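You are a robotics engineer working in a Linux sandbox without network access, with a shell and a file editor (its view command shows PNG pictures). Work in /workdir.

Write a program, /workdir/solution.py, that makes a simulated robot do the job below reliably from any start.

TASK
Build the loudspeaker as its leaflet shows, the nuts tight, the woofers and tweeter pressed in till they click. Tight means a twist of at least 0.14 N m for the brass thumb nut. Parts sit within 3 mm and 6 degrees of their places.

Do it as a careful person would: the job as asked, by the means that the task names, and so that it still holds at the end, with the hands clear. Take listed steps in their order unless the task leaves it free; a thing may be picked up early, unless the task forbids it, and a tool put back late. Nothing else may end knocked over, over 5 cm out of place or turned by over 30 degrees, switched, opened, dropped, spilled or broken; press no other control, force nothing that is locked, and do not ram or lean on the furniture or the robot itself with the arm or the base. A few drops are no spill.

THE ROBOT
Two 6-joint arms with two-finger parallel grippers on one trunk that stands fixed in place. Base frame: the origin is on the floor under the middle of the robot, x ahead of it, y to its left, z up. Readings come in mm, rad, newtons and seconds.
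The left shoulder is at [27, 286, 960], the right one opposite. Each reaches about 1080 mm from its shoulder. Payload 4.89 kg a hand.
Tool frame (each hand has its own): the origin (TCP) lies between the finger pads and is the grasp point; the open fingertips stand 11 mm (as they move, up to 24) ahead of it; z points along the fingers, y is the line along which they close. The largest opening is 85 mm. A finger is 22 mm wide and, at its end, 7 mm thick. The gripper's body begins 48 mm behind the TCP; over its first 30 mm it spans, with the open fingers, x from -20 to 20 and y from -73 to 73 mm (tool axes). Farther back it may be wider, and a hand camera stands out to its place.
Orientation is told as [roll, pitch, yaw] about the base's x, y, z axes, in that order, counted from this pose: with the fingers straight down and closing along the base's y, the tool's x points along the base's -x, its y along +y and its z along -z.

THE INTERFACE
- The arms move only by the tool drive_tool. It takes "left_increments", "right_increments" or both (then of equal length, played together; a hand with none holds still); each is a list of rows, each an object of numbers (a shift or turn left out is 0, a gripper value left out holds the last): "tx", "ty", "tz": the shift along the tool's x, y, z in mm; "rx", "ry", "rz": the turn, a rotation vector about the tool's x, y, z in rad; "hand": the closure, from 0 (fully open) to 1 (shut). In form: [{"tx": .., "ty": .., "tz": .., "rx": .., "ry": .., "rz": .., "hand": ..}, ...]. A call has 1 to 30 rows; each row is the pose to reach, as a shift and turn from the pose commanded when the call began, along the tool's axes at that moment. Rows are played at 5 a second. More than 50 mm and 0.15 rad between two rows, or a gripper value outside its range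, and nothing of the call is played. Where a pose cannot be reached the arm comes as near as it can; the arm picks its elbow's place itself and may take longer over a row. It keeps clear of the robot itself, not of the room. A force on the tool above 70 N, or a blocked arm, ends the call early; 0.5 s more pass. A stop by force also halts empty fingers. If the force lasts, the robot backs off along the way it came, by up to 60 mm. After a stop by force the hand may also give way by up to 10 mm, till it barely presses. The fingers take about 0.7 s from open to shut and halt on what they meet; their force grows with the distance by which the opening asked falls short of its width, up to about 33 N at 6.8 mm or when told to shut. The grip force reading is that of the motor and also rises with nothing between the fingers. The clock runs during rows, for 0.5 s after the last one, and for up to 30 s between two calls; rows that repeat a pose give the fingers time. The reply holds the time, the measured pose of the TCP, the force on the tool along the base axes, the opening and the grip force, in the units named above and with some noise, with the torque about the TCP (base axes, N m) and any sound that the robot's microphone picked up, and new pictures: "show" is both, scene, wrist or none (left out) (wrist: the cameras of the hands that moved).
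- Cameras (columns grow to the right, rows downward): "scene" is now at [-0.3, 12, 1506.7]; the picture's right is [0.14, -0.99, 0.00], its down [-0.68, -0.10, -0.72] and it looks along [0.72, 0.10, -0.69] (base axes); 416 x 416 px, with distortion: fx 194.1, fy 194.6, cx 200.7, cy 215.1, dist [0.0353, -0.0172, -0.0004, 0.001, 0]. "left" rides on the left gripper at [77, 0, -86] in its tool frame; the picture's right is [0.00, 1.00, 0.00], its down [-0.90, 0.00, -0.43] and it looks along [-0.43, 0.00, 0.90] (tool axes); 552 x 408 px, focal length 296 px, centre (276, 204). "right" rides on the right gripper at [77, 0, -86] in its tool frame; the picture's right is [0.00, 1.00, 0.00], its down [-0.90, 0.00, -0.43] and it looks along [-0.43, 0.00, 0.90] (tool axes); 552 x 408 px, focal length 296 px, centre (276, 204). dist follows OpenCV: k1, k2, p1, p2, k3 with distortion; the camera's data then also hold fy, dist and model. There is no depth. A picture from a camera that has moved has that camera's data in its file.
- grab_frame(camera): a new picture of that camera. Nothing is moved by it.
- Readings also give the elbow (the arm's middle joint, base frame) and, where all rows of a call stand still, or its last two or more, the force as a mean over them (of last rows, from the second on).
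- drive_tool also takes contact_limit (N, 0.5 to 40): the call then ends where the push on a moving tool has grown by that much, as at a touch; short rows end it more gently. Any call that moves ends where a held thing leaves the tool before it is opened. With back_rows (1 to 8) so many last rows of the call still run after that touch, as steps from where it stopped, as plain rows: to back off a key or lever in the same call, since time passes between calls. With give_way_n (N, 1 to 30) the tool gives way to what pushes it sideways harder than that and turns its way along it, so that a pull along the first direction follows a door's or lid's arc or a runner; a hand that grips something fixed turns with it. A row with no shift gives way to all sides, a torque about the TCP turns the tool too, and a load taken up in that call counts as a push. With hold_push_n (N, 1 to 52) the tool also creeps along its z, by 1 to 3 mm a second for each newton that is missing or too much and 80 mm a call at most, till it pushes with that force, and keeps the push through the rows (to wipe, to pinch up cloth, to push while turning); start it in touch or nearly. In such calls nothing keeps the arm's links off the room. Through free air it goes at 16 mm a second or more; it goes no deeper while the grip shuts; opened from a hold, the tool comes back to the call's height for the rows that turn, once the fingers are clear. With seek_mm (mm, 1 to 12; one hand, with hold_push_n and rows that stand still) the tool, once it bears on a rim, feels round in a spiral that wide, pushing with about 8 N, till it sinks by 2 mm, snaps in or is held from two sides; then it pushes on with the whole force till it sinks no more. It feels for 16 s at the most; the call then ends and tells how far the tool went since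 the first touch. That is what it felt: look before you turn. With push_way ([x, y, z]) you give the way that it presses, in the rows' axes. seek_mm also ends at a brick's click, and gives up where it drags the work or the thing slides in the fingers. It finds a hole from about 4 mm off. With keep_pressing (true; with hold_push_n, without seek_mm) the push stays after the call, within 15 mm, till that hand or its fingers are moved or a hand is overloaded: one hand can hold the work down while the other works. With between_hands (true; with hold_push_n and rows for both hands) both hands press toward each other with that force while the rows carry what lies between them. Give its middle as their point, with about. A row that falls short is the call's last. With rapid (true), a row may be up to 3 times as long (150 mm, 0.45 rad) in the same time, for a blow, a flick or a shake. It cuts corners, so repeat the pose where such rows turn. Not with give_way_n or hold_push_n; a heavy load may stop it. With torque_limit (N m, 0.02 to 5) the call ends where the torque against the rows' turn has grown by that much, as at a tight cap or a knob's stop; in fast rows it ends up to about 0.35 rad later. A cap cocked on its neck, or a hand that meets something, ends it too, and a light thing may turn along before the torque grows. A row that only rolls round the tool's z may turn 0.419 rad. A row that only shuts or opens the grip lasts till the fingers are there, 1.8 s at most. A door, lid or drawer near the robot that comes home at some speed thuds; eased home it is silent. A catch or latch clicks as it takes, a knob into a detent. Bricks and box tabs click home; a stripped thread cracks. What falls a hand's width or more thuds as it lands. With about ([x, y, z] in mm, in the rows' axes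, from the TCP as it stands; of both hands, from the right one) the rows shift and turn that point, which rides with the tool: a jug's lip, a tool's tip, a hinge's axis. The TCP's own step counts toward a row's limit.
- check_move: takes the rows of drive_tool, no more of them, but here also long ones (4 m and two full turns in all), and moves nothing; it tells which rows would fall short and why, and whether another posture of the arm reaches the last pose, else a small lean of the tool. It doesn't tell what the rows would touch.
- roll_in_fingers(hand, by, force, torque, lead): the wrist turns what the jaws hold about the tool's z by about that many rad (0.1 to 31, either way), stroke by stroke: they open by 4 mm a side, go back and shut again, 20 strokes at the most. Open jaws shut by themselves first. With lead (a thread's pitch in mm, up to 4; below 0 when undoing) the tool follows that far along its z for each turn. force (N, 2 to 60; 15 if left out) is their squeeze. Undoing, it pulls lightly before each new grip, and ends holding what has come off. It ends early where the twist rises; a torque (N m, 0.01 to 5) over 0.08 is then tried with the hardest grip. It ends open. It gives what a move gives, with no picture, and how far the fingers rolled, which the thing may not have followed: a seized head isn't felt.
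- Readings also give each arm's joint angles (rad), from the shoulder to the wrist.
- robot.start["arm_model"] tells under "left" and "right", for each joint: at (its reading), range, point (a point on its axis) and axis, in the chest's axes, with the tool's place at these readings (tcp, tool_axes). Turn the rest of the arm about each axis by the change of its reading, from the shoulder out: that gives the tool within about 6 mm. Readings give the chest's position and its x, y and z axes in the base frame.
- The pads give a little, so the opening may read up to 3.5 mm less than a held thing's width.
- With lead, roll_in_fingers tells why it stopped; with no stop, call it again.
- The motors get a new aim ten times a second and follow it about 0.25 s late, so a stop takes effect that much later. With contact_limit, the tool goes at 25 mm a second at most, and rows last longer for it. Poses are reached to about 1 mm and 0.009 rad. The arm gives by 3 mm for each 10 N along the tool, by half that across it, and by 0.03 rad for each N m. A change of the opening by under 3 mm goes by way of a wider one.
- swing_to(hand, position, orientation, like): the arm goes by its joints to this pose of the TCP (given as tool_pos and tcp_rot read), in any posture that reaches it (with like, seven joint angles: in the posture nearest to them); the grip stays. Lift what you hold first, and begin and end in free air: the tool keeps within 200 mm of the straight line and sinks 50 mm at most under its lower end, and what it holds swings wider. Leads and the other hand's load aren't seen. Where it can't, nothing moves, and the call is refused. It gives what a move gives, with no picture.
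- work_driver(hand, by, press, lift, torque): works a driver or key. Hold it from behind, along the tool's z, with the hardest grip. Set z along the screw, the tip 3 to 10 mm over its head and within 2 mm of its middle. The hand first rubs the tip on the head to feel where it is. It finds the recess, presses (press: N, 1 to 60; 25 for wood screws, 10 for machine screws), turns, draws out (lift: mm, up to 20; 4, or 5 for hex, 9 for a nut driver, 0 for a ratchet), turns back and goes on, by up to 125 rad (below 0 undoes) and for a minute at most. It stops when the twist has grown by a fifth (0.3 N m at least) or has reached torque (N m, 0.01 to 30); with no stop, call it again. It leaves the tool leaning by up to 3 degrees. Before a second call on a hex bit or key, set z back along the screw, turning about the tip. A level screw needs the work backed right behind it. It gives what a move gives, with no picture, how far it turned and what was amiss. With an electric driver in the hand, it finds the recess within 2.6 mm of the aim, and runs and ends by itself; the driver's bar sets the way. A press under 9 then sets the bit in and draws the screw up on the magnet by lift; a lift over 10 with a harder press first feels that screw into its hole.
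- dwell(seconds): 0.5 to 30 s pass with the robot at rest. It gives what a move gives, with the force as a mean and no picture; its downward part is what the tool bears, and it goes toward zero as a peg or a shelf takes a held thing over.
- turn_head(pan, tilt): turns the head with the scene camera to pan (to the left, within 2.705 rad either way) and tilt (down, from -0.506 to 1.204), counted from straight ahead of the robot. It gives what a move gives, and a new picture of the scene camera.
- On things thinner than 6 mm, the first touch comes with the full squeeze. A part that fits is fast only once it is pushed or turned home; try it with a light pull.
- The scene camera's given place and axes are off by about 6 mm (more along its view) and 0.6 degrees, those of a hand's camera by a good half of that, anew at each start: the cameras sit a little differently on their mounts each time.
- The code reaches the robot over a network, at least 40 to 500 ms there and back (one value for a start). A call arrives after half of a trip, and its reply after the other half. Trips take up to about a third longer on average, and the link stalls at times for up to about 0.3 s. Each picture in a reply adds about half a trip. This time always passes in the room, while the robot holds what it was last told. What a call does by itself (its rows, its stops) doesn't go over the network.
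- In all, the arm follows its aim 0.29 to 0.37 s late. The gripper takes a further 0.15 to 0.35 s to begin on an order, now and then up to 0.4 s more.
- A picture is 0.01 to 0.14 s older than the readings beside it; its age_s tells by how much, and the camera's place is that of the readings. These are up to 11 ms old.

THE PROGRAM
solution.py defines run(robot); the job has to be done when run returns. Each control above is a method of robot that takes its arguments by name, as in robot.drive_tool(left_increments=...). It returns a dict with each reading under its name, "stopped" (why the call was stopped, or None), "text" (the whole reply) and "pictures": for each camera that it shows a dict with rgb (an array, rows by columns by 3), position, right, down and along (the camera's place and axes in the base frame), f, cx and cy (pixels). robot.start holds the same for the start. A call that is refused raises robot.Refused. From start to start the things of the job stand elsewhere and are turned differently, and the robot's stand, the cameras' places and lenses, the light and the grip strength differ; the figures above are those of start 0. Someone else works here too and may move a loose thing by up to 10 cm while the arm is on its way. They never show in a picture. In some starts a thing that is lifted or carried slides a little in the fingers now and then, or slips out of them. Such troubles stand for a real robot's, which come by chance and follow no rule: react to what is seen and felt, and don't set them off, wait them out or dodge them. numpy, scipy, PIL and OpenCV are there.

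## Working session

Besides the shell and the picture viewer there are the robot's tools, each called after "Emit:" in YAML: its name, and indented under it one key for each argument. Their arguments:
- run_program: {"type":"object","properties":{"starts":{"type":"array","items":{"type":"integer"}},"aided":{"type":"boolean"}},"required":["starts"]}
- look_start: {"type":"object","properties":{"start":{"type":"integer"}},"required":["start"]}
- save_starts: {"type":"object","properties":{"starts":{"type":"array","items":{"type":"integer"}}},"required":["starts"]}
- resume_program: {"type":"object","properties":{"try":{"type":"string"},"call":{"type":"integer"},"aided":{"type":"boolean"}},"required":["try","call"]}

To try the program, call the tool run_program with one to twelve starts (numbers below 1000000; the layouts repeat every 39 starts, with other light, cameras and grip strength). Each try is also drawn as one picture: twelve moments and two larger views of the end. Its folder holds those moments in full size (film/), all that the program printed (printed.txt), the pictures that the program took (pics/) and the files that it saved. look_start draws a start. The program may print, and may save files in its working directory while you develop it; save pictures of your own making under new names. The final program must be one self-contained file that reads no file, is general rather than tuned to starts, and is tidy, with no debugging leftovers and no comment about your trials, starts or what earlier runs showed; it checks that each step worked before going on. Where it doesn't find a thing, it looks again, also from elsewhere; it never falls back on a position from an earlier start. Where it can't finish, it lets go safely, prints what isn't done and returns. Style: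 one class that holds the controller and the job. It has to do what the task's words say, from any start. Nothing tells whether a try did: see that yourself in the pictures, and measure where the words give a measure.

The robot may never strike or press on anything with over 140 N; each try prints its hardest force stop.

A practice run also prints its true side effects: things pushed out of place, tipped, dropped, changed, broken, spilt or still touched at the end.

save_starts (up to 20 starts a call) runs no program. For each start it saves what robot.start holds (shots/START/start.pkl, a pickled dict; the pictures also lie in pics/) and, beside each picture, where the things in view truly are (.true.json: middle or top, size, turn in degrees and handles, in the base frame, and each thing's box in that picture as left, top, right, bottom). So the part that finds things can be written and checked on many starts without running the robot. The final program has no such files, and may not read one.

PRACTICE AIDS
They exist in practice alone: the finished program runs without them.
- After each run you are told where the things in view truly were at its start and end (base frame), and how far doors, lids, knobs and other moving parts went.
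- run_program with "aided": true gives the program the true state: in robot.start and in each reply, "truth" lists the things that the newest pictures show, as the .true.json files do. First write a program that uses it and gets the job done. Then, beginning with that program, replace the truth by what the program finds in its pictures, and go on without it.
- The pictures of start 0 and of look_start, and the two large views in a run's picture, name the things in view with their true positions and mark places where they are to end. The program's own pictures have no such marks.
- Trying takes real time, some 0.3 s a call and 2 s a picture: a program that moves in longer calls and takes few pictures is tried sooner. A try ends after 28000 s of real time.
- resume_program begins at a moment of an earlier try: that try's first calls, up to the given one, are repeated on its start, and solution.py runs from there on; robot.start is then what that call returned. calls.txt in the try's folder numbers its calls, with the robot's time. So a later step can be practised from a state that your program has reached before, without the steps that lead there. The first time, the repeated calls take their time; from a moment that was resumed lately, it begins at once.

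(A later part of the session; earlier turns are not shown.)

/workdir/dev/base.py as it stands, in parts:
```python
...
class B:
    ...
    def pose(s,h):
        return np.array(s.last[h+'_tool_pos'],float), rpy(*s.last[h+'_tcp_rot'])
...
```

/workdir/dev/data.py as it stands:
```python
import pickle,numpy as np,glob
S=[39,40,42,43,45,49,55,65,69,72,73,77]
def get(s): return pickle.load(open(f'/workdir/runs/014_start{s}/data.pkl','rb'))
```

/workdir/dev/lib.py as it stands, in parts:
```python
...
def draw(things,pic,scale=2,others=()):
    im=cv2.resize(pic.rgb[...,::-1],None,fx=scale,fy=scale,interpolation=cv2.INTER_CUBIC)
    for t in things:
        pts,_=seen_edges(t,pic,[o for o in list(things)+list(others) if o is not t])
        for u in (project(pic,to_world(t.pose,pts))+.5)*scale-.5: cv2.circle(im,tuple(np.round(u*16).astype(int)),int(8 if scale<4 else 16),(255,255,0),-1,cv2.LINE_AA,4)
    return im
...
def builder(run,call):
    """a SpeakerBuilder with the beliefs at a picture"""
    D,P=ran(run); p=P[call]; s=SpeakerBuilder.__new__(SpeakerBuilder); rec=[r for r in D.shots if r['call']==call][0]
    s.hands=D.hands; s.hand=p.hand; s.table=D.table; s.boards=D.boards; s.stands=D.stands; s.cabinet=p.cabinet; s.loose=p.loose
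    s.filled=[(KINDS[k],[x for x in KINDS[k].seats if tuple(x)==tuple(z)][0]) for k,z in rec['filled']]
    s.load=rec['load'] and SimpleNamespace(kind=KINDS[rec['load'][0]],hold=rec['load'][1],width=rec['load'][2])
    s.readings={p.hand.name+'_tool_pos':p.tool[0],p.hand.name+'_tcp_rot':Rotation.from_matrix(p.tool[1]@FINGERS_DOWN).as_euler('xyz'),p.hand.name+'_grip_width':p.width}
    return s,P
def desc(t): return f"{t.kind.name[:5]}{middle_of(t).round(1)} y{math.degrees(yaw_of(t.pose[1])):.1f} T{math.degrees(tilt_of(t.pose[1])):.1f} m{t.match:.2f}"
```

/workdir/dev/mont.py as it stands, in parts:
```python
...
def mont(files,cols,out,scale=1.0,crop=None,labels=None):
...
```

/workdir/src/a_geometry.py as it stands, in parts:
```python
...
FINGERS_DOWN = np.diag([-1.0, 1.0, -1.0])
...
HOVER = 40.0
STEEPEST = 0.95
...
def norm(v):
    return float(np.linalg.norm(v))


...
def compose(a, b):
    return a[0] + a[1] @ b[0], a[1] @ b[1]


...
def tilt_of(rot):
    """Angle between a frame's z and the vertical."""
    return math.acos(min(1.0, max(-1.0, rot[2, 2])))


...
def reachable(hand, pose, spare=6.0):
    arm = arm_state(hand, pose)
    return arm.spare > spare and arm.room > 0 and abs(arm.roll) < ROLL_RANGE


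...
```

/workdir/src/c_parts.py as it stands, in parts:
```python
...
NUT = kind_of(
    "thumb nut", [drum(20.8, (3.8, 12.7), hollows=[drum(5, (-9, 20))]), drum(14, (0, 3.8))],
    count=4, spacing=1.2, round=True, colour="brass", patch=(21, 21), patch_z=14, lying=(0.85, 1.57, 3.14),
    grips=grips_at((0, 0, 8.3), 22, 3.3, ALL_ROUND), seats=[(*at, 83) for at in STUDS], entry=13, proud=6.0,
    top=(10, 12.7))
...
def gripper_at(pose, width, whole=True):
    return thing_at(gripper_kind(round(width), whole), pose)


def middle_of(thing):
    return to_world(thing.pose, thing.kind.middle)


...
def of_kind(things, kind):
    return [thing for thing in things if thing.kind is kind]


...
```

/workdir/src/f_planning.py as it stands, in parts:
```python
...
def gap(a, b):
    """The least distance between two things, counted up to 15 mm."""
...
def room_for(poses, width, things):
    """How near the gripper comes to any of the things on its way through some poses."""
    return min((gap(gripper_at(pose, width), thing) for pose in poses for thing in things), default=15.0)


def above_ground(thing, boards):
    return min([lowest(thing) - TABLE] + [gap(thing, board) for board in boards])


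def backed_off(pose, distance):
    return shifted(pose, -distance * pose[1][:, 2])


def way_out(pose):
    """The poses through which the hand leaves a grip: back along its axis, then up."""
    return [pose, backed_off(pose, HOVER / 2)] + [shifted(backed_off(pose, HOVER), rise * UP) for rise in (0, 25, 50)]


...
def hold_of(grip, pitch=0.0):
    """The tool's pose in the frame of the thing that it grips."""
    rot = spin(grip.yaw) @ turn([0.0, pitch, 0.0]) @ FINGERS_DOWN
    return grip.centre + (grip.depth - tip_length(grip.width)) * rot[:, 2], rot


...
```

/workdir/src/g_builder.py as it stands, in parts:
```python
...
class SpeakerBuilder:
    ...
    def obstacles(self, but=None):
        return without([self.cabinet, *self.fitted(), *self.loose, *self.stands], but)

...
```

```bash
cd /workdir/dev; cat > t30.py <<'E'
from lib import *
ims=[]
for run,call in (('023_start79',302),('023_start86',239)):
    s,P=builder(run,call); c=[u for u in P[call].truth if u['tilt']==90][0]['centre']
    part=min(of_kind(s.loose,NUT),key=lambda t:norm(middle_of(t)-c)); print(desc(part),part.pose[1][:,2],desc(s.cabinet),[round(gap(part,b),1) for b in s.boards])
    ob=s.obstacles(part)
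    for hand in s.hands:
      for grip in NUT.grips:
        for pitch in np.arange(-14,15)*.15:
            tool=compose(part.pose,hold_of(grip,pitch)); tilt=tilt_of(tool[1]@FINGERS_DOWN)
            if tilt<STEEPEST and abs(tool[1][2,1])<.13 and hand.side<0 and round(pitch/.15)%2==0 and grip.yaw<3.14:
                print(hand.name,f'{grip.yaw:.2f} {pitch:.2f} tilt{tilt:.2f}',reachable(hand,tool),reachable(hand,backed_off(tool,HOVER)),[round(min(above_ground(gripper_at(tool,w),s.boards) for w in (22,30)),1),round(room_for([tool],30,[part]),1),round(room_for(way_out(tool),30,ob),1)])
    ims.append(draw([part],P[call],1))
mont(ims,2,'/workdir/v/a.png')
E
OMP_NUM_THREADS=1 python t30.py
```

```text
thumb[890.1 -83.6 749.9] y81.4 T88.0 m0.00 [0.15 0.99 0.04] cabin[733.7  60.2 788. ] y123.4 T0.0 m0.00 [np.float64(11.8), 15.0]
right 0.00 -2.10 tilt0.56 True True [np.float64(1.4), np.float64(4.6), 15.0]
right 0.00 -1.80 tilt0.26 True True [np.float64(4.0), np.float64(4.7), 15.0]
right 0.00 -1.50 tilt0.04 True True [np.float64(6.4), np.float64(4.7), 15.0]
right 0.00 -1.20 tilt0.34 False False [np.float64(3.4), np.float64(4.7), np.float64(0.1)]
right 0.00 -0.90 tilt0.64 False False [np.float64(0.9), np.float64(4.7), np.float64(-14.6)]
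right 0.00 -0.60 tilt0.94 False False [np.float64(-0.7), np.float64(4.7), np.float64(-9.2)]
thumb[817.8 -75.8 750. ] y87.6 T89.4 m0.00 [0.04 1.   0.01] cabin[780.2  71.6 788. ] y104.8 T0.0 m0.00 [np.float64(5.8), 15.0]
right 0.00 -2.10 tilt0.54 True True [np.float64(1.7), np.float64(4.7), np.float64(9.5)]
right 0.00 -1.80 tilt0.24 True True [np.float64(2.6), np.float64(4.7), np.float64(3.0)]
right 0.00 -1.50 tilt0.06 True True [np.float64(2.4), np.float64(4.7), np.float64(-8.2)]
right 0.00 -1.20 tilt0.36 True True [np.float64(3.2), np.float64(4.7), np.float64(-12.7)]
right 0.00 -0.90 tilt0.66 False False [np.float64(0.8), np.float64(4.6), np.float64(-16.7)]
```

```bash
cd /workdir; wc -l src/*.py; cat src/a_geometry.py src/c_parts.py
```

```text
  196 src/a_geometry.py
  111 src/b_solids.py
  149 src/c_parts.py
  181 src/d_vision.py
  170 src/e_finding.py
  181 src/f_planning.py
  600 src/g_builder.py
 1588 total
"""Builds the loudspeaker of the leaflet: crossover, pads, braces, baffle, thumb nuts, drivers.

Lengths are in mm, angles in rad, forces in N. A pose is a pair (position, rotation matrix).
"""
import functools
import itertools
import math
import re
from types import SimpleNamespace

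import cv2
import numpy as np
from scipy.spatial import ConvexHull
from scipy.spatial.transform import Rotation

SIDES = (-1, 1)
UP = np.array([0.0, 0.0, 1.0])
FINGERS_DOWN = np.diag([-1.0, 1.0, -1.0])
CAMERA_AT = np.array([76.8, 0.0, -85.8])
CAMERA_AXES = np.array([[0.0, 1.0, 0.0], [-0.9026, 0.0, -0.4305], [-0.4305, 0.0, 0.9026]]).T
SIGHT_LEAN = 0.27  # from the tool's z to the middle of what the camera sees past the fingers
ARM_SPAN = 817.0
ROLL_RANGE = 2.95
MOUNT_SLACK = np.array([4.0, 4.0, 4.0, 0.01, 0.01, 0.01])
TABLE = 740.0
FARTHEST = 1160.0
CELL = 3.0
LEAST_MATCH = 0.4
EASY_REACH = 888.0
CLEAR_HEIGHT = TABLE + 110.0
HOVER = 40.0
STEEPEST = 0.95
PITCHES = np.arange(-6, 7) * 0.15
OPEN = 85.0
WORK_DEPTH = 370.0  # from the table's front edge; the leaflet stands behind
NUDGES = [(0.33 * k ** 0.5 * math.cos(2.4 * k), 0.33 * k ** 0.5 * math.sin(2.4 * k), 0.3 * k ** 0.5 * math.sin(1.7 * k))
          for k in range(32)]  # a spiral of shifts, each with a turn given as the way of the part's far end
NUT_PITCH = 0.8
NUT_TORQUE = 0.2
AT_REST = (np.zeros(3), np.eye(3))


# ---------------------------------------------------------------- geometry

def norm(v):
    return float(np.linalg.norm(v))


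def unit(v):
    return np.asarray(v, float) / max(norm(v), 1e-12)


def wrap(angle, period=2 * math.pi):
    return (angle + period / 2) % period - period / 2


def turn(vector):
    """Rotation matrix of a rotation vector."""
    return cv2.Rodrigues(np.asarray(vector, float))[0]


def turn_vector(rot):
    return Rotation.from_matrix(rot).as_rotvec()


def spin(yaw):
    c, s = math.cos(yaw), math.sin(yaw)
    return np.array([[c, -s, 0.0], [s, c, 0.0], [0.0, 0.0, 1.0]])


def flat_pose(x, y, z, yaw=0.0):
    return np.array([x, y, z], float), spin(yaw)


def compose(a, b):
    return a[0] + a[1] @ b[0], a[1] @ b[1]


def inverse(a):
    return -a[1].T @ a[0], a[1].T


def shifted(pose, by):
    return pose[0] + by, pose[1]


def to_world(pose, points):
    return np.asarray(points, float) @ pose[1].T + pose[0]


def to_local(pose, points):
    return (np.asarray(points, float) - pose[0]) @ pose[1]


def tilt_of(rot):
    """Angle between a frame's z and the vertical."""
    return math.acos(min(1.0, max(-1.0, rot[2, 2])))


def yaw_and_tilt(rot):
    """Splits a rotation into a yaw, followed by a tilt given as a level rotation vector."""
    axis = np.array([-rot[1, 2], rot[0, 2], 0.0])
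    tilt = (unit(axis) if norm(axis) > 1e-9 else np.array([1.0, 0.0, 0.0])) * tilt_of(rot)
    level = turn(-tilt) @ rot
    return math.atan2(level[1, 0], level[0, 0]), tilt


def yaw_of(rot):
    return yaw_and_tilt(rot)[0]


def upright(rot):
    """A tool's rotation with the same yaw, and the fingers straight down."""
    return spin(yaw_of(rot @ FINGERS_DOWN)) @ FINGERS_DOWN


def row_of(step):
    """A row of drive_tool for a pose in the tool's frame."""
    return dict(zip(("tx", "ty", "tz", "rx", "ry", "rz"), map(float, [*step[0], *turn_vector(step[1])])))


# ---------------------------------------------------------------- arm and gripper

def hand_of(name, side, wall):
    """One arm with its camera. wall is a pose whose y points to the wall that its links must stay short of."""
    return SimpleNamespace(name=name, side=side, shoulder=np.array([60.0, 420.0 * side, 960.0]), wall=wall,
                           mount=np.zeros(6), grey=np.zeros(3))


def arm_state(hand, pose):
    """For a tool pose: the reach to spare, the room to the wall, the wrist's roll and the arm's azimuth."""
    x_axis, z_axis = pose[1][:, 0], pose[1][:, 2]
    wrist = pose[0] - 242.0 * z_axis - hand.shoulder
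    radius = max(math.hypot(wrist[0], wrist[1]), 135.0)
    azimuth = math.atan2(wrist[1], wrist[0]) + hand.side * math.asin(134.0 / radius)
    across = np.array([-math.sin(azimuth), math.cos(azimuth), 0.0])
    ahead = unit([-z_axis[2] * across[1], z_axis[2] * across[0], z_axis[0] * across[1] - z_axis[1] * across[0]])
    forearm = wrist - 100.0 * ahead + hand.side * 134.0 * across
    links = to_local(hand.wall, [hand.shoulder + forearm, pose[0] - 100.0 * z_axis + 20.0 * x_axis])[:, 1]
    return SimpleNamespace(spare=min(ARM_SPAN - norm(forearm), norm(forearm) - 220.0, radius - 250.0),
                           room=min(-links - (46.0, 70.0)), azimuth=azimuth,
                           roll=math.atan2(-pose[1][:, 1] @ ahead, -x_axis @ ahead))


def reachable(hand, pose, spare=6.0):
    arm = arm_state(hand, pose)
    return arm.spare > spare and arm.room > 0 and abs(arm.roll) < ROLL_RANGE


def pulled_in(hand, pose):
    """The pose, shifted toward the shoulder as far as the arm needs."""
    inward = unit((hand.shoulder - pose[0]) * [1, 1, 0])
    for _ in range(60):
        if arm_state(hand, pose).spare > 6:
            break
        pose = shifted(pose, 3 * inward)
    return pose


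def within_reach(hand, points, spare=0.0):
    """Whether a hand comes down straight on these places."""
    return np.linalg.norm((points - hand.shoulder)[..., :2], axis=-1) < EASY_REACH - spare


def nearer_hand(hands, point):
    return min(hands, key=lambda hand: norm((point - hand.shoulder)[:2]))


def heading_to(hand, point):
    way = point - hand.shoulder
    return math.atan2(way[1], way[0])


def tip_length(width):
    """How far the fingertips stand ahead of the TCP at an opening."""
    return float(np.interp(width, [0, 21, 42.5, 53, 64.4, 75, 85], [23.9, 24.0, 22.0, 20.2, 17.7, 14.6, 10.7]))


def viewing_pose(target, distance, heading, lean):
    """Tool pose whose camera looks at target, along heading, leaning by lean from straight down."""
    rot = spin(heading) @ turn([0.0, SIGHT_LEAN - lean, 0.0]) @ FINGERS_DOWN
    along = spin(heading) @ np.array([math.sin(lean), 0.0, -math.cos(lean)])
    return np.asarray(target, float) - distance * along - rot @ CAMERA_AT, rot


def route(hand, start, goal, step):
    """Poses from start to goal on a straight line, rolling the way that the wrist allows."""
    yaw0, tilt0 = yaw_and_tilt(start[1] @ FINGERS_DOWN)
    yaw1, tilt1 = yaw_and_tilt(goal[1] @ FINGERS_DOWN)
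    before, after = arm_state(hand, start), arm_state(hand, goal)
    swing = after.roll + after.azimuth - before.roll - before.azimuth
    swing += wrap(yaw1 - yaw0 - swing)
    count = max(1, math.ceil(norm(goal[0] - start[0]) / step), math.ceil(math.hypot(swing, norm(tilt1 - tilt0)) / 0.125))
    return [(start[0] + k * (goal[0] - start[0]),
             turn(tilt0 + k * (tilt1 - tilt0)) @ spin(yaw0 + k * swing) @ FINGERS_DOWN)
            for k in np.arange(1, count + 1) / count]


# ---------------------------------------------------------------- the parts

def kind_of(name, solids, **facts):
    """A kind of thing. Its frame lies in the middle of its underside.

    count: how many there are
    colour, patch, patch_z: the patch of colour by which it is found from above
    rests: the heights over the table at which it may stand
    lying: the tilts at which it can lie, apart from upright
    stand: what it rests on at first, and what stays behind
    grips: the ways to hold it
    seats: its places in the cabinet's frame
    entry: from how far above its seat it passes close by something
    catch: how far above its seat it catches if it is a little off, if not at its entry
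    proud: how far above its seat it rests until it is turned or pressed home
    lean: how far it is tipped on its inner edge when let go, so that the hand clears the wall
    top: the opening at which the fingertips press on it, and the height at which they meet it
    clicks: whether it is held by a catch
    """
    kind = SimpleNamespace(name=name, solids=solids, count=1, spacing=2.0, round=False, rests=(0, 8), lying=(),
                           stand=None, catch=facts.get("entry"), proud=0.0, lean=0.0, clicks=False)
    vars(kind).update(facts)
    kind.points = np.vstack([edge[0] for solid in solids for edge in solid_edges(solid, 1e4 * UP, 5.0)])
    kind.middle, kind.half = (kind.points.min(0) + kind.points.max(0)) / 2, np.ptp(kind.points, axis=0) / 2
    kind.radius = np.linalg.norm(kind.points - kind.middle, axis=1).max()
    return kind


def grips_at(centre, width, depth, yaws, fitting=True):
    """Grips round a centre, with the fingertips so deep past it. A fitting grip suits the part's seat."""
    return [SimpleNamespace(centre=np.array(centre, float), width=width, depth=depth, yaw=yaw, fitting=fitting)
            for yaw in yaws]


ALONG_X, ALONG_Y = (math.pi / 2, -math.pi / 2), (0.0, math.pi)
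ALL_ROUND = np.arange(24) * math.pi / 12
STUDS = [(112.5, 42.5), (-112.5, -42.5), (112.5, -42.5), (-112.5, 42.5)]
BOX = [block((-125, 125), (-55, 55), (0, 74), [block((-113.2, 113.2), (-43.2, 43.2), (12, 200))])]
BAFFLE_HOLES = [drum(44.7, (-200, 200), (72 * side, 0)) for side in SIDES] + [drum(32.7, (-200, 200))]

TABLE_TOP = kind_of(
    "table", [block((0, 0), (-611, 611), (0, 0))] + [block((0, 500), (611 * side,) * 2, (0, 0)) for side in SIDES],
    spacing=8.0)
CABINET = kind_of(
    "cabinet", BOX + [drum(3.6, (74, 96), at) for at in STUDS] + [drum(9.4, (12, 16), (0, 28 * side)) for side in SIDES],
    spacing=4.0, colour="brown", patch=(250, 110), patch_z=60, rests=(0,),
    grips=[grip for side in SIDES for x in (0, 65, -65) for grip in grips_at((x, 49 * side, 66), 12, 12, ALONG_Y)]
    + [grip for side in SIDES for grip in grips_at((119 * side, 0, 66), 12, 12, ALONG_X)])
CLOSED_CABINET = kind_of(
    "cabinet", BOX + [block((-125, 125), (-55, 55), (74, 82.8), BAFFLE_HOLES)] + [drum(3.6, (83, 96), at) for at in STUDS],
    spacing=4.0, colour="pale", patch=(250, 110), patch_z=83, rests=(0,))
BOARD = kind_of(
    "board", [block((-155, 155), (-135, 135), (0, 8))],
    count=2, spacing=5.0, colour="wood", patch=(310, 270), patch_z=8, rests=(0,))
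CROSSOVER = kind_of(
    "crossover board",
    [block((-22, 22), (-36.1, 36.1), (0, 1.2), [drum(4.6, (-9, 9), (0, 28 * side)) for side in SIDES]),
     drum(29.5, (1.2, 23.7))] + [drum(8.5, (1.2, 15), (15 * side, 22 * side)) for side in SIDES],
    colour="green", patch=(44, 72), patch_z=6, lying=(1.9, 3.14),
    grips=grips_at((0, 0, 17), 29.5, 6, ALONG_X) + grips_at((0, 0, 17), 29.5, 6, ALL_ROUND, False),
    seats=[(0, 0, 16)], entry=58, catch=6, top=(6, 23.7))
PAD = kind_of(
    "damping pad", [block((-25.7, 25.7), (-28.7, 28.7), (1.5, 17.4)), block((-22, 22), (-25, 25), (0, 20), drawn=False)],
    count=2, colour="pale", patch=(52, 58), patch_z=22, lying=(1.57,),
    grips=grips_at((0, 0, 14), 52, 4, ALONG_X) + grips_at((0, 0, 14), 58, 4, ALONG_Y, False),
    seats=[(74.7 * side, 0, 12) for side in SIDES], entry=62, lean=0.3, top=(6, 20))
BRACE = kind_of(
    "brace", [block((-2.9, 2.9), (-42.1, 42.1), (0.3, 59.6), [drum(34.3, (-50, 50), (0, 30), axes=(1, 2, 0))])],
    count=2, spacing=1.5, colour="brown", patch=(14, 84), patch_z=50, rests=(8, 0), lying=(1.57,),
    stand=kind_of("holder", [block((3.5 * side, 12 * side), (-26, 26), (0, 10)) for side in SIDES]),
    grips=grips_at((0, 0, 51), 6, 17, ALONG_X), seats=[(36 * side, 0, 12) for side in SIDES], entry=62, top=(0, 60))
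BAFFLE = kind_of(
    "baffle", [block((-125, 125), (-55, 55), (0, 8.8), BAFFLE_HOLES + [drum(5.7, (-50, 50), at) for at in STUDS])],
    spacing=4.0, colour="pale", patch=(250, 110), patch_z=27, rests=(20, 0, 8),
    stand=kind_of("rails", [block((30 * side, 42 * side), (-66, 66), (-12, 0)) for side in SIDES]),
    grips=[grip for side in SIDES for grip in grips_at((32.3 * side, 0, 4.4), 39.5, 7.4, ALONG_X)],
    seats=[(0, 0, 74)], entry=22, top=(58, 9))
NUT = kind_of(
    "thumb nut", [drum(20.8, (3.8, 12.7), hollows=[drum(5, (-9, 20))]), drum(14, (0, 3.8))],
    count=4, spacing=1.2, round=True, colour="brass", patch=(21, 21), patch_z=14, lying=(0.85, 1.57, 3.14),
    grips=grips_at((0, 0, 8.3), 22, 3.3, ALL_ROUND), seats=[(*at, 83) for at in STUDS], entry=13, proud=6.0,
    top=(10, 12.7))
TWEETER = kind_of(
    "tweeter",
    [drum(41.6, (18, 25.4), hollows=[drum(33, (0, 50), drawn=False)]), drum(28, (0, 17)), ring(32.6, 26.6), ring(17, 22.4)],
    round=True, colour="black", patch=(40, 40), patch_z=24, lying=(1.15, 3.14),
    grips=grips_at((0, 0, 22), 42, 3.2, ALL_ROUND), seats=[(0, 0, 66.8)], entry=17, proud=1.0,
    top=(30, 26.6), clicks=True)
WOOFER = kind_of(
    "woofer",
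    [drum(55.8, (28, 35.4), hollows=[drum(47, (0, 50), drawn=False)]), drum(40, (0, 27)),
     ring(46.8, 36.4), ring(37.3, 33.9), ring(13.4, 28.9)],
    count=2, round=True, colour="driver", patch=(54, 54), patch_z=32, lying=(1.26, 3.14),
    grips=grips_at((0, 0, 32), 56, 3.2, ALL_ROUND), seats=[(72 * side, 0, 57) for side in SIDES], entry=27, proud=1.0,
    top=(44, 36.4), clicks=True)
LEAFLET_ORDER = (CROSSOVER, PAD, BRACE, BAFFLE, NUT, TWEETER, WOOFER)
SEARCH_ORDER = (BAFFLE, CROSSOVER, BRACE, WOOFER, TWEETER, PAD, NUT)

OPEN_FINGERS = kind_of("fingers", [face for side in SIDES for face in (
    block((11, 11), (44.1 * side, 49.2 * side), (-26.7, 7.9)),
    block((-10.6, 11), (42.5 * side, 42.5 * side), (-26.7, 10.7)))], spacing=1.0)


@functools.lru_cache(None)
def gripper_kind(width, whole):
    return kind_of("gripper", finger_solids(width) + (hand_solids() if whole else []))


def thing_at(kind, pose):
    return SimpleNamespace(kind=kind, pose=pose, seen=0, match=0.0, score=0.0)


def gripper_at(pose, width, whole=True):
    return thing_at(gripper_kind(round(width), whole), pose)


def middle_of(thing):
    return to_world(thing.pose, thing.kind.middle)


def points_of(thing):
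    return to_world(thing.pose, thing.kind.points)


def lowest(thing):
    return points_of(thing)[:, 2].min()


def without(things, thing):
    return [other for other in things if other is not thing]


def of_kind(things, kind):
    return [thing for thing in things if thing.kind is kind]


def outside(things, places):
    """How far places lie outside the outline that spans some things, seen from above."""
    sides = ConvexHull(np.vstack([points_of(thing)[:, :2] for thing in things])).equations
    return functools.reduce(np.maximum, (places[..., :2] @ side[:2] + side[2] for side in sides))


def resting(kind, place, level, rot):
    """The pose of a part that lies on a level, with its middle over a place."""
    offset = rot @ kind.middle
    sunk = (kind.points @ rot[2]).min() - kind.points[:, 2].min()
    return np.array([place[0] - offset[0], place[1] - offset[1], level - sunk]), rot
```

```bash
cd /workdir; cat src/b_solids.py src/f_planning.py
```

```text
# ---------------------------------------------------------------- solids

def block(x, y, z, hollows=(), drawn=True):
    """A box, given by its three ranges. Its edges are looked for in pictures if it is drawn."""
    ranges = np.sort(np.array([x, y, z], float), axis=1)
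    return SimpleNamespace(round=False, axes=[0, 1, 2], middle=ranges.mean(1), half=np.ptp(ranges, axis=1) / 2,
                           hollows=hollows, drawn=drawn)


def drum(diameter, z, at=(0.0, 0.0), hollows=(), drawn=True, axes=(0, 1, 2)):
    """A cylinder. Its own x, y and z run along the given axes of the thing."""
    solid = block(*[(c - diameter / 2, c + diameter / 2) for c in at], z, hollows, drawn)
    solid.round, solid.axes = True, list(axes)
    return solid


def ring(diameter, z):
    """A circle that is only seen."""
    return drum(diameter, (z, z))


def solid_distance(solid, points):
    """Signed distance of points from a solid."""
    off = np.abs(points[..., solid.axes] - solid.middle)
    if solid.round:
        off = np.stack([np.hypot(off[..., 0], off[..., 1]), off[..., 2]], -1) - solid.half[1:]
    else:
        off = off - solid.half
    distance = np.linalg.norm(np.maximum(off, 0.0), axis=-1) + np.minimum(off.max(-1), 0.0)
    for hollow in solid.hollows:
        distance = np.maximum(distance, -solid_distance(hollow, points))
    return distance


def ray_span(solid, points, ways):
    """Where rays enter and leave a solid, hollows aside."""
    start, way = points[:, solid.axes] - solid.middle, ways[:, solid.axes] + 1e-9
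    a, b = (-solid.half - start) / way, (solid.half - start) / way
    enter, leave = np.minimum(a, b).max(1), np.maximum(a, b).min(1)
    if solid.round:
        square = (way[:, :2] ** 2).sum(1)
        nearest = -(start[:, :2] * way[:, :2]).sum(1) / square
        chord = np.sqrt(np.maximum(nearest ** 2 - ((start[:, :2] ** 2).sum(1) - solid.half[0] ** 2) / square, 0.0))
        enter, leave = np.maximum(enter, nearest - chord), np.minimum(leave, nearest + chord)
    return np.maximum(enter, 0.0), leave


def hidden(solids, points, eye):
    """Which points the solids hide from the eye."""
    ways = eye - points
    ways /= np.linalg.norm(ways, axis=1, keepdims=True)
    blocked = np.zeros(len(points), bool)
    for solid in solids:
        enter, leave = ray_span(solid, points, ways)
        through = leave - enter
        for hollow in solid.hollows:
            a, b = ray_span(hollow, points, ways)
            through -= np.maximum(np.minimum(b, leave) - np.maximum(a, enter), 0.0)
        blocked |= through > 0.3
    return blocked


def solid_edges(solid, eye, spacing, parent=None):
    """Points on the edges of a solid and its hollows, with their tangents, outlines for this eye included."""
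    half, middle = solid.half, solid.middle
    low, high = middle[2] - half[2], middle[2] + half[2]
    if parent is not None:
        centre, reach = parent.middle[solid.axes[2]], parent.half[solid.axes[2]]
        low, high = max(low, centre - reach), min(high, centre + reach)
    lines, edges = [], []
    if solid.round:
        angles = np.linspace(0, 2 * math.pi, max(10, round(2 * math.pi * half[0] / spacing)), endpoint=False)
        outward = np.stack([np.cos(angles), np.sin(angles), 0 * angles], 1)
        edges = [(half[0] * outward + [*middle[:2], z], np.cross(UP, outward)) for z in {low, high}]
        off = (eye[solid.axes] - middle)[:2]
        if parent is None and norm(off) > half[0]:
            for side in (-1, 1):
                angle = math.atan2(off[1], off[0]) + side * math.acos(half[0] / norm(off))
                foot = middle[:2] + half[0] * np.array([math.cos(angle), math.sin(angle)])
                lines.append(([*foot, low], [*foot, high]))
    else:
        feet = middle[:2] + half[:2] * np.array([[1, 1], [-1, 1], [-1, -1], [1, -1]])
        for a, b in zip(feet, np.roll(feet, 1, 0)):
            lines += [([*a, low], [*b, low]), ([*a, high], [*b, high]), ([*a, low], [*a, high])]
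    for a, b in np.unique(np.reshape(lines, (-1, 2, 3)), axis=0):
        count = round(norm(b - a) / spacing)
        shares = (np.arange(count)[:, None] + 0.5) / max(count, 1)
        edges.append((a + shares * (b - a), np.tile(unit(b - a), (count, 1))))
    back = np.argsort(solid.axes)
    edges = [(points[:, back], tangents[:, back]) for points, tangents in edges]
    return edges + [edge for hollow in solid.hollows if hollow.drawn
                    for edge in solid_edges(hollow, eye, spacing, solid)]


def finger_solids(width):
    """Palm and fingers at an opening, in the tool's frame."""
    tip, inner = tip_length(width), width / 2
    solids = [block((-20, 20), (-38, 38), (-80, -48))]
    for side in SIDES:
        solids += [block((-11, 11), (side * inner, side * (inner + 7)), (tip - 38, tip)),
                   block((-8, 8), (side * (inner + 7), side * (inner + 14.5)), (tip - 38, tip - 5)),
                   block((-19, 19), (side * (inner - 1), side * (inner + 31)), (-58, tip - 40))]
    return solids


def hand_solids():
    """Knuckles, body, wrist, camera and plug, in the tool's frame."""
    return [block((-19, 19), (-70, 70), (-95, -56)), drum(76, (-170, -80)), drum(100, (-300, -170)),
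            block((30, 92), (-15, 15), (-118, -85)), block((-56, 0), (-25, 25), (-122, -84))]


# ---------------------------------------------------------------- planning

def gap(a, b):
    """The least distance between two things, counted up to 15 mm."""
    least = 15.0
    for one, other in ((a, b), (b, a)):
        points = to_local(one.pose, points_of(other))
        points = points[np.all(np.abs(points - one.kind.middle) < one.kind.half + least, axis=1)]
        if len(points):
            least = min(least, *(solid_distance(solid, points).min() for solid in one.kind.solids))
    return least


def room_for(poses, width, things):
    """How near the gripper comes to any of the things on its way through some poses."""
    return min((gap(gripper_at(pose, width), thing) for pose in poses for thing in things), default=15.0)


def above_ground(thing, boards):
    return min([lowest(thing) - TABLE] + [gap(thing, board) for board in boards])


def backed_off(pose, distance):
    return shifted(pose, -distance * pose[1][:, 2])


def way_out(pose):
    """The poses through which the hand leaves a grip: back along its axis, then up."""
    return [pose, backed_off(pose, HOVER / 2)] + [shifted(backed_off(pose, HOVER), rise * UP) for rise in (0, 25, 50)]


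def cheapest(options, extra_cost):
    """The (cost, option) pair whose cost and extra cost add up to least. An infinite extra cost rules one out."""
    best_cost, best = math.inf, None
    for cost, option in sorted(options, key=lambda pair: pair[0]):
        if cost >= best_cost:
            break
        cost += extra_cost(option)
        if cost < best_cost:
            best_cost, best = cost, option
    return best


def crowding(room, least):
    """The cost of having little room."""
    return math.inf if room < least else max(0.0, 8.0 - room) / 4


def strain(hand, pose):
    """The cost of a tool pose for an arm. A small roll keeps the camera on the robot's side."""
    arm = arm_state(hand, pose)
    return 0.1 * arm.roll ** 2 + max(0.0, 25.0 - arm.spare) / 50 if reachable(hand, pose) else math.inf


def hold_of(grip, pitch=0.0):
    """The tool's pose in the frame of the thing that it grips."""
    rot = spin(grip.yaw) @ turn([0.0, pitch, 0.0]) @ FINGERS_DOWN
    return grip.centre + (grip.depth - tip_length(grip.width)) * rot[:, 2], rot


def seated(kind, cabinet, seat):
    return thing_at(kind, compose(cabinet.pose, flat_pose(*seat)))


def seat_tools(hand, kind, hold, cabinet, seat):
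    """The tool poses, each with its cost, in which a hand can bring a part to a seat."""
    edge = np.array([-np.sign(seat[0]) * kind.half[0], 0.0, 0.0])
    tipped = turn([0.0, -np.sign(seat[0]) * kind.lean, 0.0])
    pose = compose(seated(kind, cabinet, seat).pose, (edge - tipped @ edge, tipped))
    tools = [compose(pose, compose(flat_pose(0, 0, 0, yaw), hold)) for yaw in (ALL_ROUND if kind.round else ALONG_Y)]
    return [(strain(hand, tool), tool) for tool in tools
            if reachable(hand, tool) and reachable(hand, shifted(tool, (kind.entry + 10) * UP))]


def plan_grasp(hands, thing, obstacles, boards, serves):
    """The best way to take a part, or None. serves tells whether a hand with a hold could seat it at once."""
    options = []
    for hand, grip, pitch in itertools.product(hands, thing.kind.grips, PITCHES):
        tool = compose(thing.pose, hold_of(grip, pitch))
        tilt = tilt_of(tool[1] @ FINGERS_DOWN)
        if tilt > STEEPEST or not reachable(hand, tool) or not reachable(hand, backed_off(tool, HOVER)):
            continue
        direct = grip.fitting and pitch == 0 and tilt < 0.35 and serves(hand, hold_of(grip))
        cost = strain(hand, tool) + 2 * abs(tool[1][2, 1]) + (0 if direct else 4 + 2 * math.hypot(tilt, pitch))
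        options += [(cost + rise / 3 + (14 - play) / 12,
                     SimpleNamespace(hand=hand, tool=shifted(tool, rise * UP), width=grip.width,
                                     opening=grip.width + play, direct=direct))
                    for rise in (0.0, 1.5, 3.0, 4.5) for play in (14, 8)]

    def extra_cost(grasp):
        if min(above_ground(gripper_at(grasp.tool, width), boards) for width in (grasp.width, grasp.opening)) < 0.8:
            return math.inf
        if room_for([grasp.tool], grasp.opening, [thing]) < 1.0:
            return math.inf
        return crowding(room_for(way_out(grasp.tool), grasp.opening, obstacles), 1.0)

    return cheapest(options, extra_cost)


def depth_on(table, places):
    """How far places lie behind the table's front edge."""
    return (places[..., :2] - table.pose[0][:2]) @ table.pose[1][:2, 0]


def free_spots(kind, table, boards, obstacles, keep_out):
    """Level places (x, y, z) with room for a part, and how much room each has."""
    places = plan_grid(middle_of(table), 600)[::4, ::4].reshape(-1, 2)
    radius = norm(kind.half[:1 if kind.round else 2])
    off_boards = np.array([outside([board], places) for board in boards])
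    room = np.min([outside([thing], places) for thing in obstacles] + [outside(keep_out, places)], axis=0) - radius
    free = ((outside([table], places) < -radius - 20) & (depth_on(table, places) < WORK_DEPTH - radius)
            & np.all(np.abs(off_boards) > radius + 6, axis=0) & (room > 18))
    levels = np.where(off_boards.min(0) < 0, TABLE + 2 * BOARD.half[2], TABLE)
    return np.column_stack([places, levels])[free], room[free]


def slid(pose, shift, swing, share=1.0):
    return pose[0] + share * np.append(shift, 0.0), spin(share * swing) @ pose[1]


def footprint_gaps(places, rot, points):
    """For each place of the cabinet, how far each point lies from its footprint."""
    off = np.abs((points[None, :, :2] - places[:, None]) @ rot[:2, :2]) - CABINET.half[:2]
    return np.linalg.norm(np.maximum(off, 0.0), axis=-1)


def reach_cost(hands, places, rot, parts):
    """For each place of the cabinet, about how many parts would have to change hands on their way to it."""
    cost = np.zeros(len(places))
    for kind in LEAFLET_ORDER:
        for seat in kind.seats:
            sites = np.column_stack([places, np.zeros(len(places))]) + rot @ seat
            reached = np.array([within_reach(hand, sites) for hand in hands])
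            cost += 50 * ~reached.any(0)
            for part in of_kind(parts, kind):
                centre = middle_of(part)
                taken = [hand is nearer_hand(hands, centre) or bool(within_reach(hand, centre, -25)) for hand in hands]
                cost += (20 if kind.stand else 1) / kind.count * ~reached[taken].any(0)
    return cost


def plan_slide(hands, cabinet, table, boards, parts):
    """Where the cabinet had best stand, how a hand slides it there, and which parts are in the way."""
    start, rot = cabinet.pose[0][:2], cabinet.pose[1]
    shifts = plan_grid((0, 0), 240)[::5, ::5].reshape(-1, 2)
    edges = np.vstack([points_of(board)[::3] for board in boards])
    edges = edges[np.linalg.norm(edges[:, :2] - start, axis=1) < 400]
    margin = min(8.0, footprint_gaps(start[None], rot, edges).min() - 0.5)
    middles = np.array([middle_of(part) for part in parts])
    berths = np.array([part.kind.radius + (12 if part.kind.round else 22) for part in parts])
    fixed = np.array([part.kind.stand is not None for part in parts])
    deepest = max(WORK_DEPTH, depth_on(table, points_of(cabinet)).max())
    options = [(reach_cost(hands, start[None], rot, parts)[0], None)]
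    for swing in np.arange(-10, 11) * 0.15:
        corners = CABINET.half[:2] * list(itertools.product(SIDES, SIDES)) @ (spin(swing) @ rot)[:2, :2].T
        depths = depth_on(table, start + shifts[:, None] + corners)
        ways = shifts[(depths.min(1) > 2) & (depths.max(1) < deepest)]
        blocking = np.zeros((len(ways), len(parts)), bool)
        for share in np.linspace(1.0, 0.125, 8):
            places, turned = start + share * ways, spin(share * swing) @ rot
            blocking |= (footprint_gaps(places, turned, middles) < berths) & ~fixed
            clear = footprint_gaps(places, turned, edges).min(1, initial=99) > max(margin * share, 0.1)
            ways, blocking = ways[clear], blocking[clear]
        costs = (reach_cost(hands, start + ways, spin(swing) @ rot, parts) + blocking.sum(1)
                 + 1.2 + np.linalg.norm(ways, axis=1) / 300 + abs(swing) / 2)
        options += [(cost, SimpleNamespace(shift=way, swing=swing, blocking=list(itertools.compress(parts, mask))))
                    for cost, way, mask in zip(costs, ways, blocking)]

    def extra_cost(slide):
        if slide is None:
            return 0.0
        count = math.ceil(max(norm(slide.shift) / 10, abs(slide.swing) / 0.05, 1))
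        slide.poses = [slid(cabinet.pose, slide.shift, slide.swing, k / count) for k in range(count + 1)]
        holds = [(max(strain(hand, compose(pose, hold_of(grip))) for pose in slide.poses) + norm(grip.centre[:2]) / 100,
                  (hand, hold_of(grip))) for hand in hands for grip in CABINET.grips]
        cost, (slide.hand, slide.hold) = min(holds, key=lambda pair: pair[0])
        return 0.0 if cost < math.inf else cost

    return cheapest(options, extra_cost)
```

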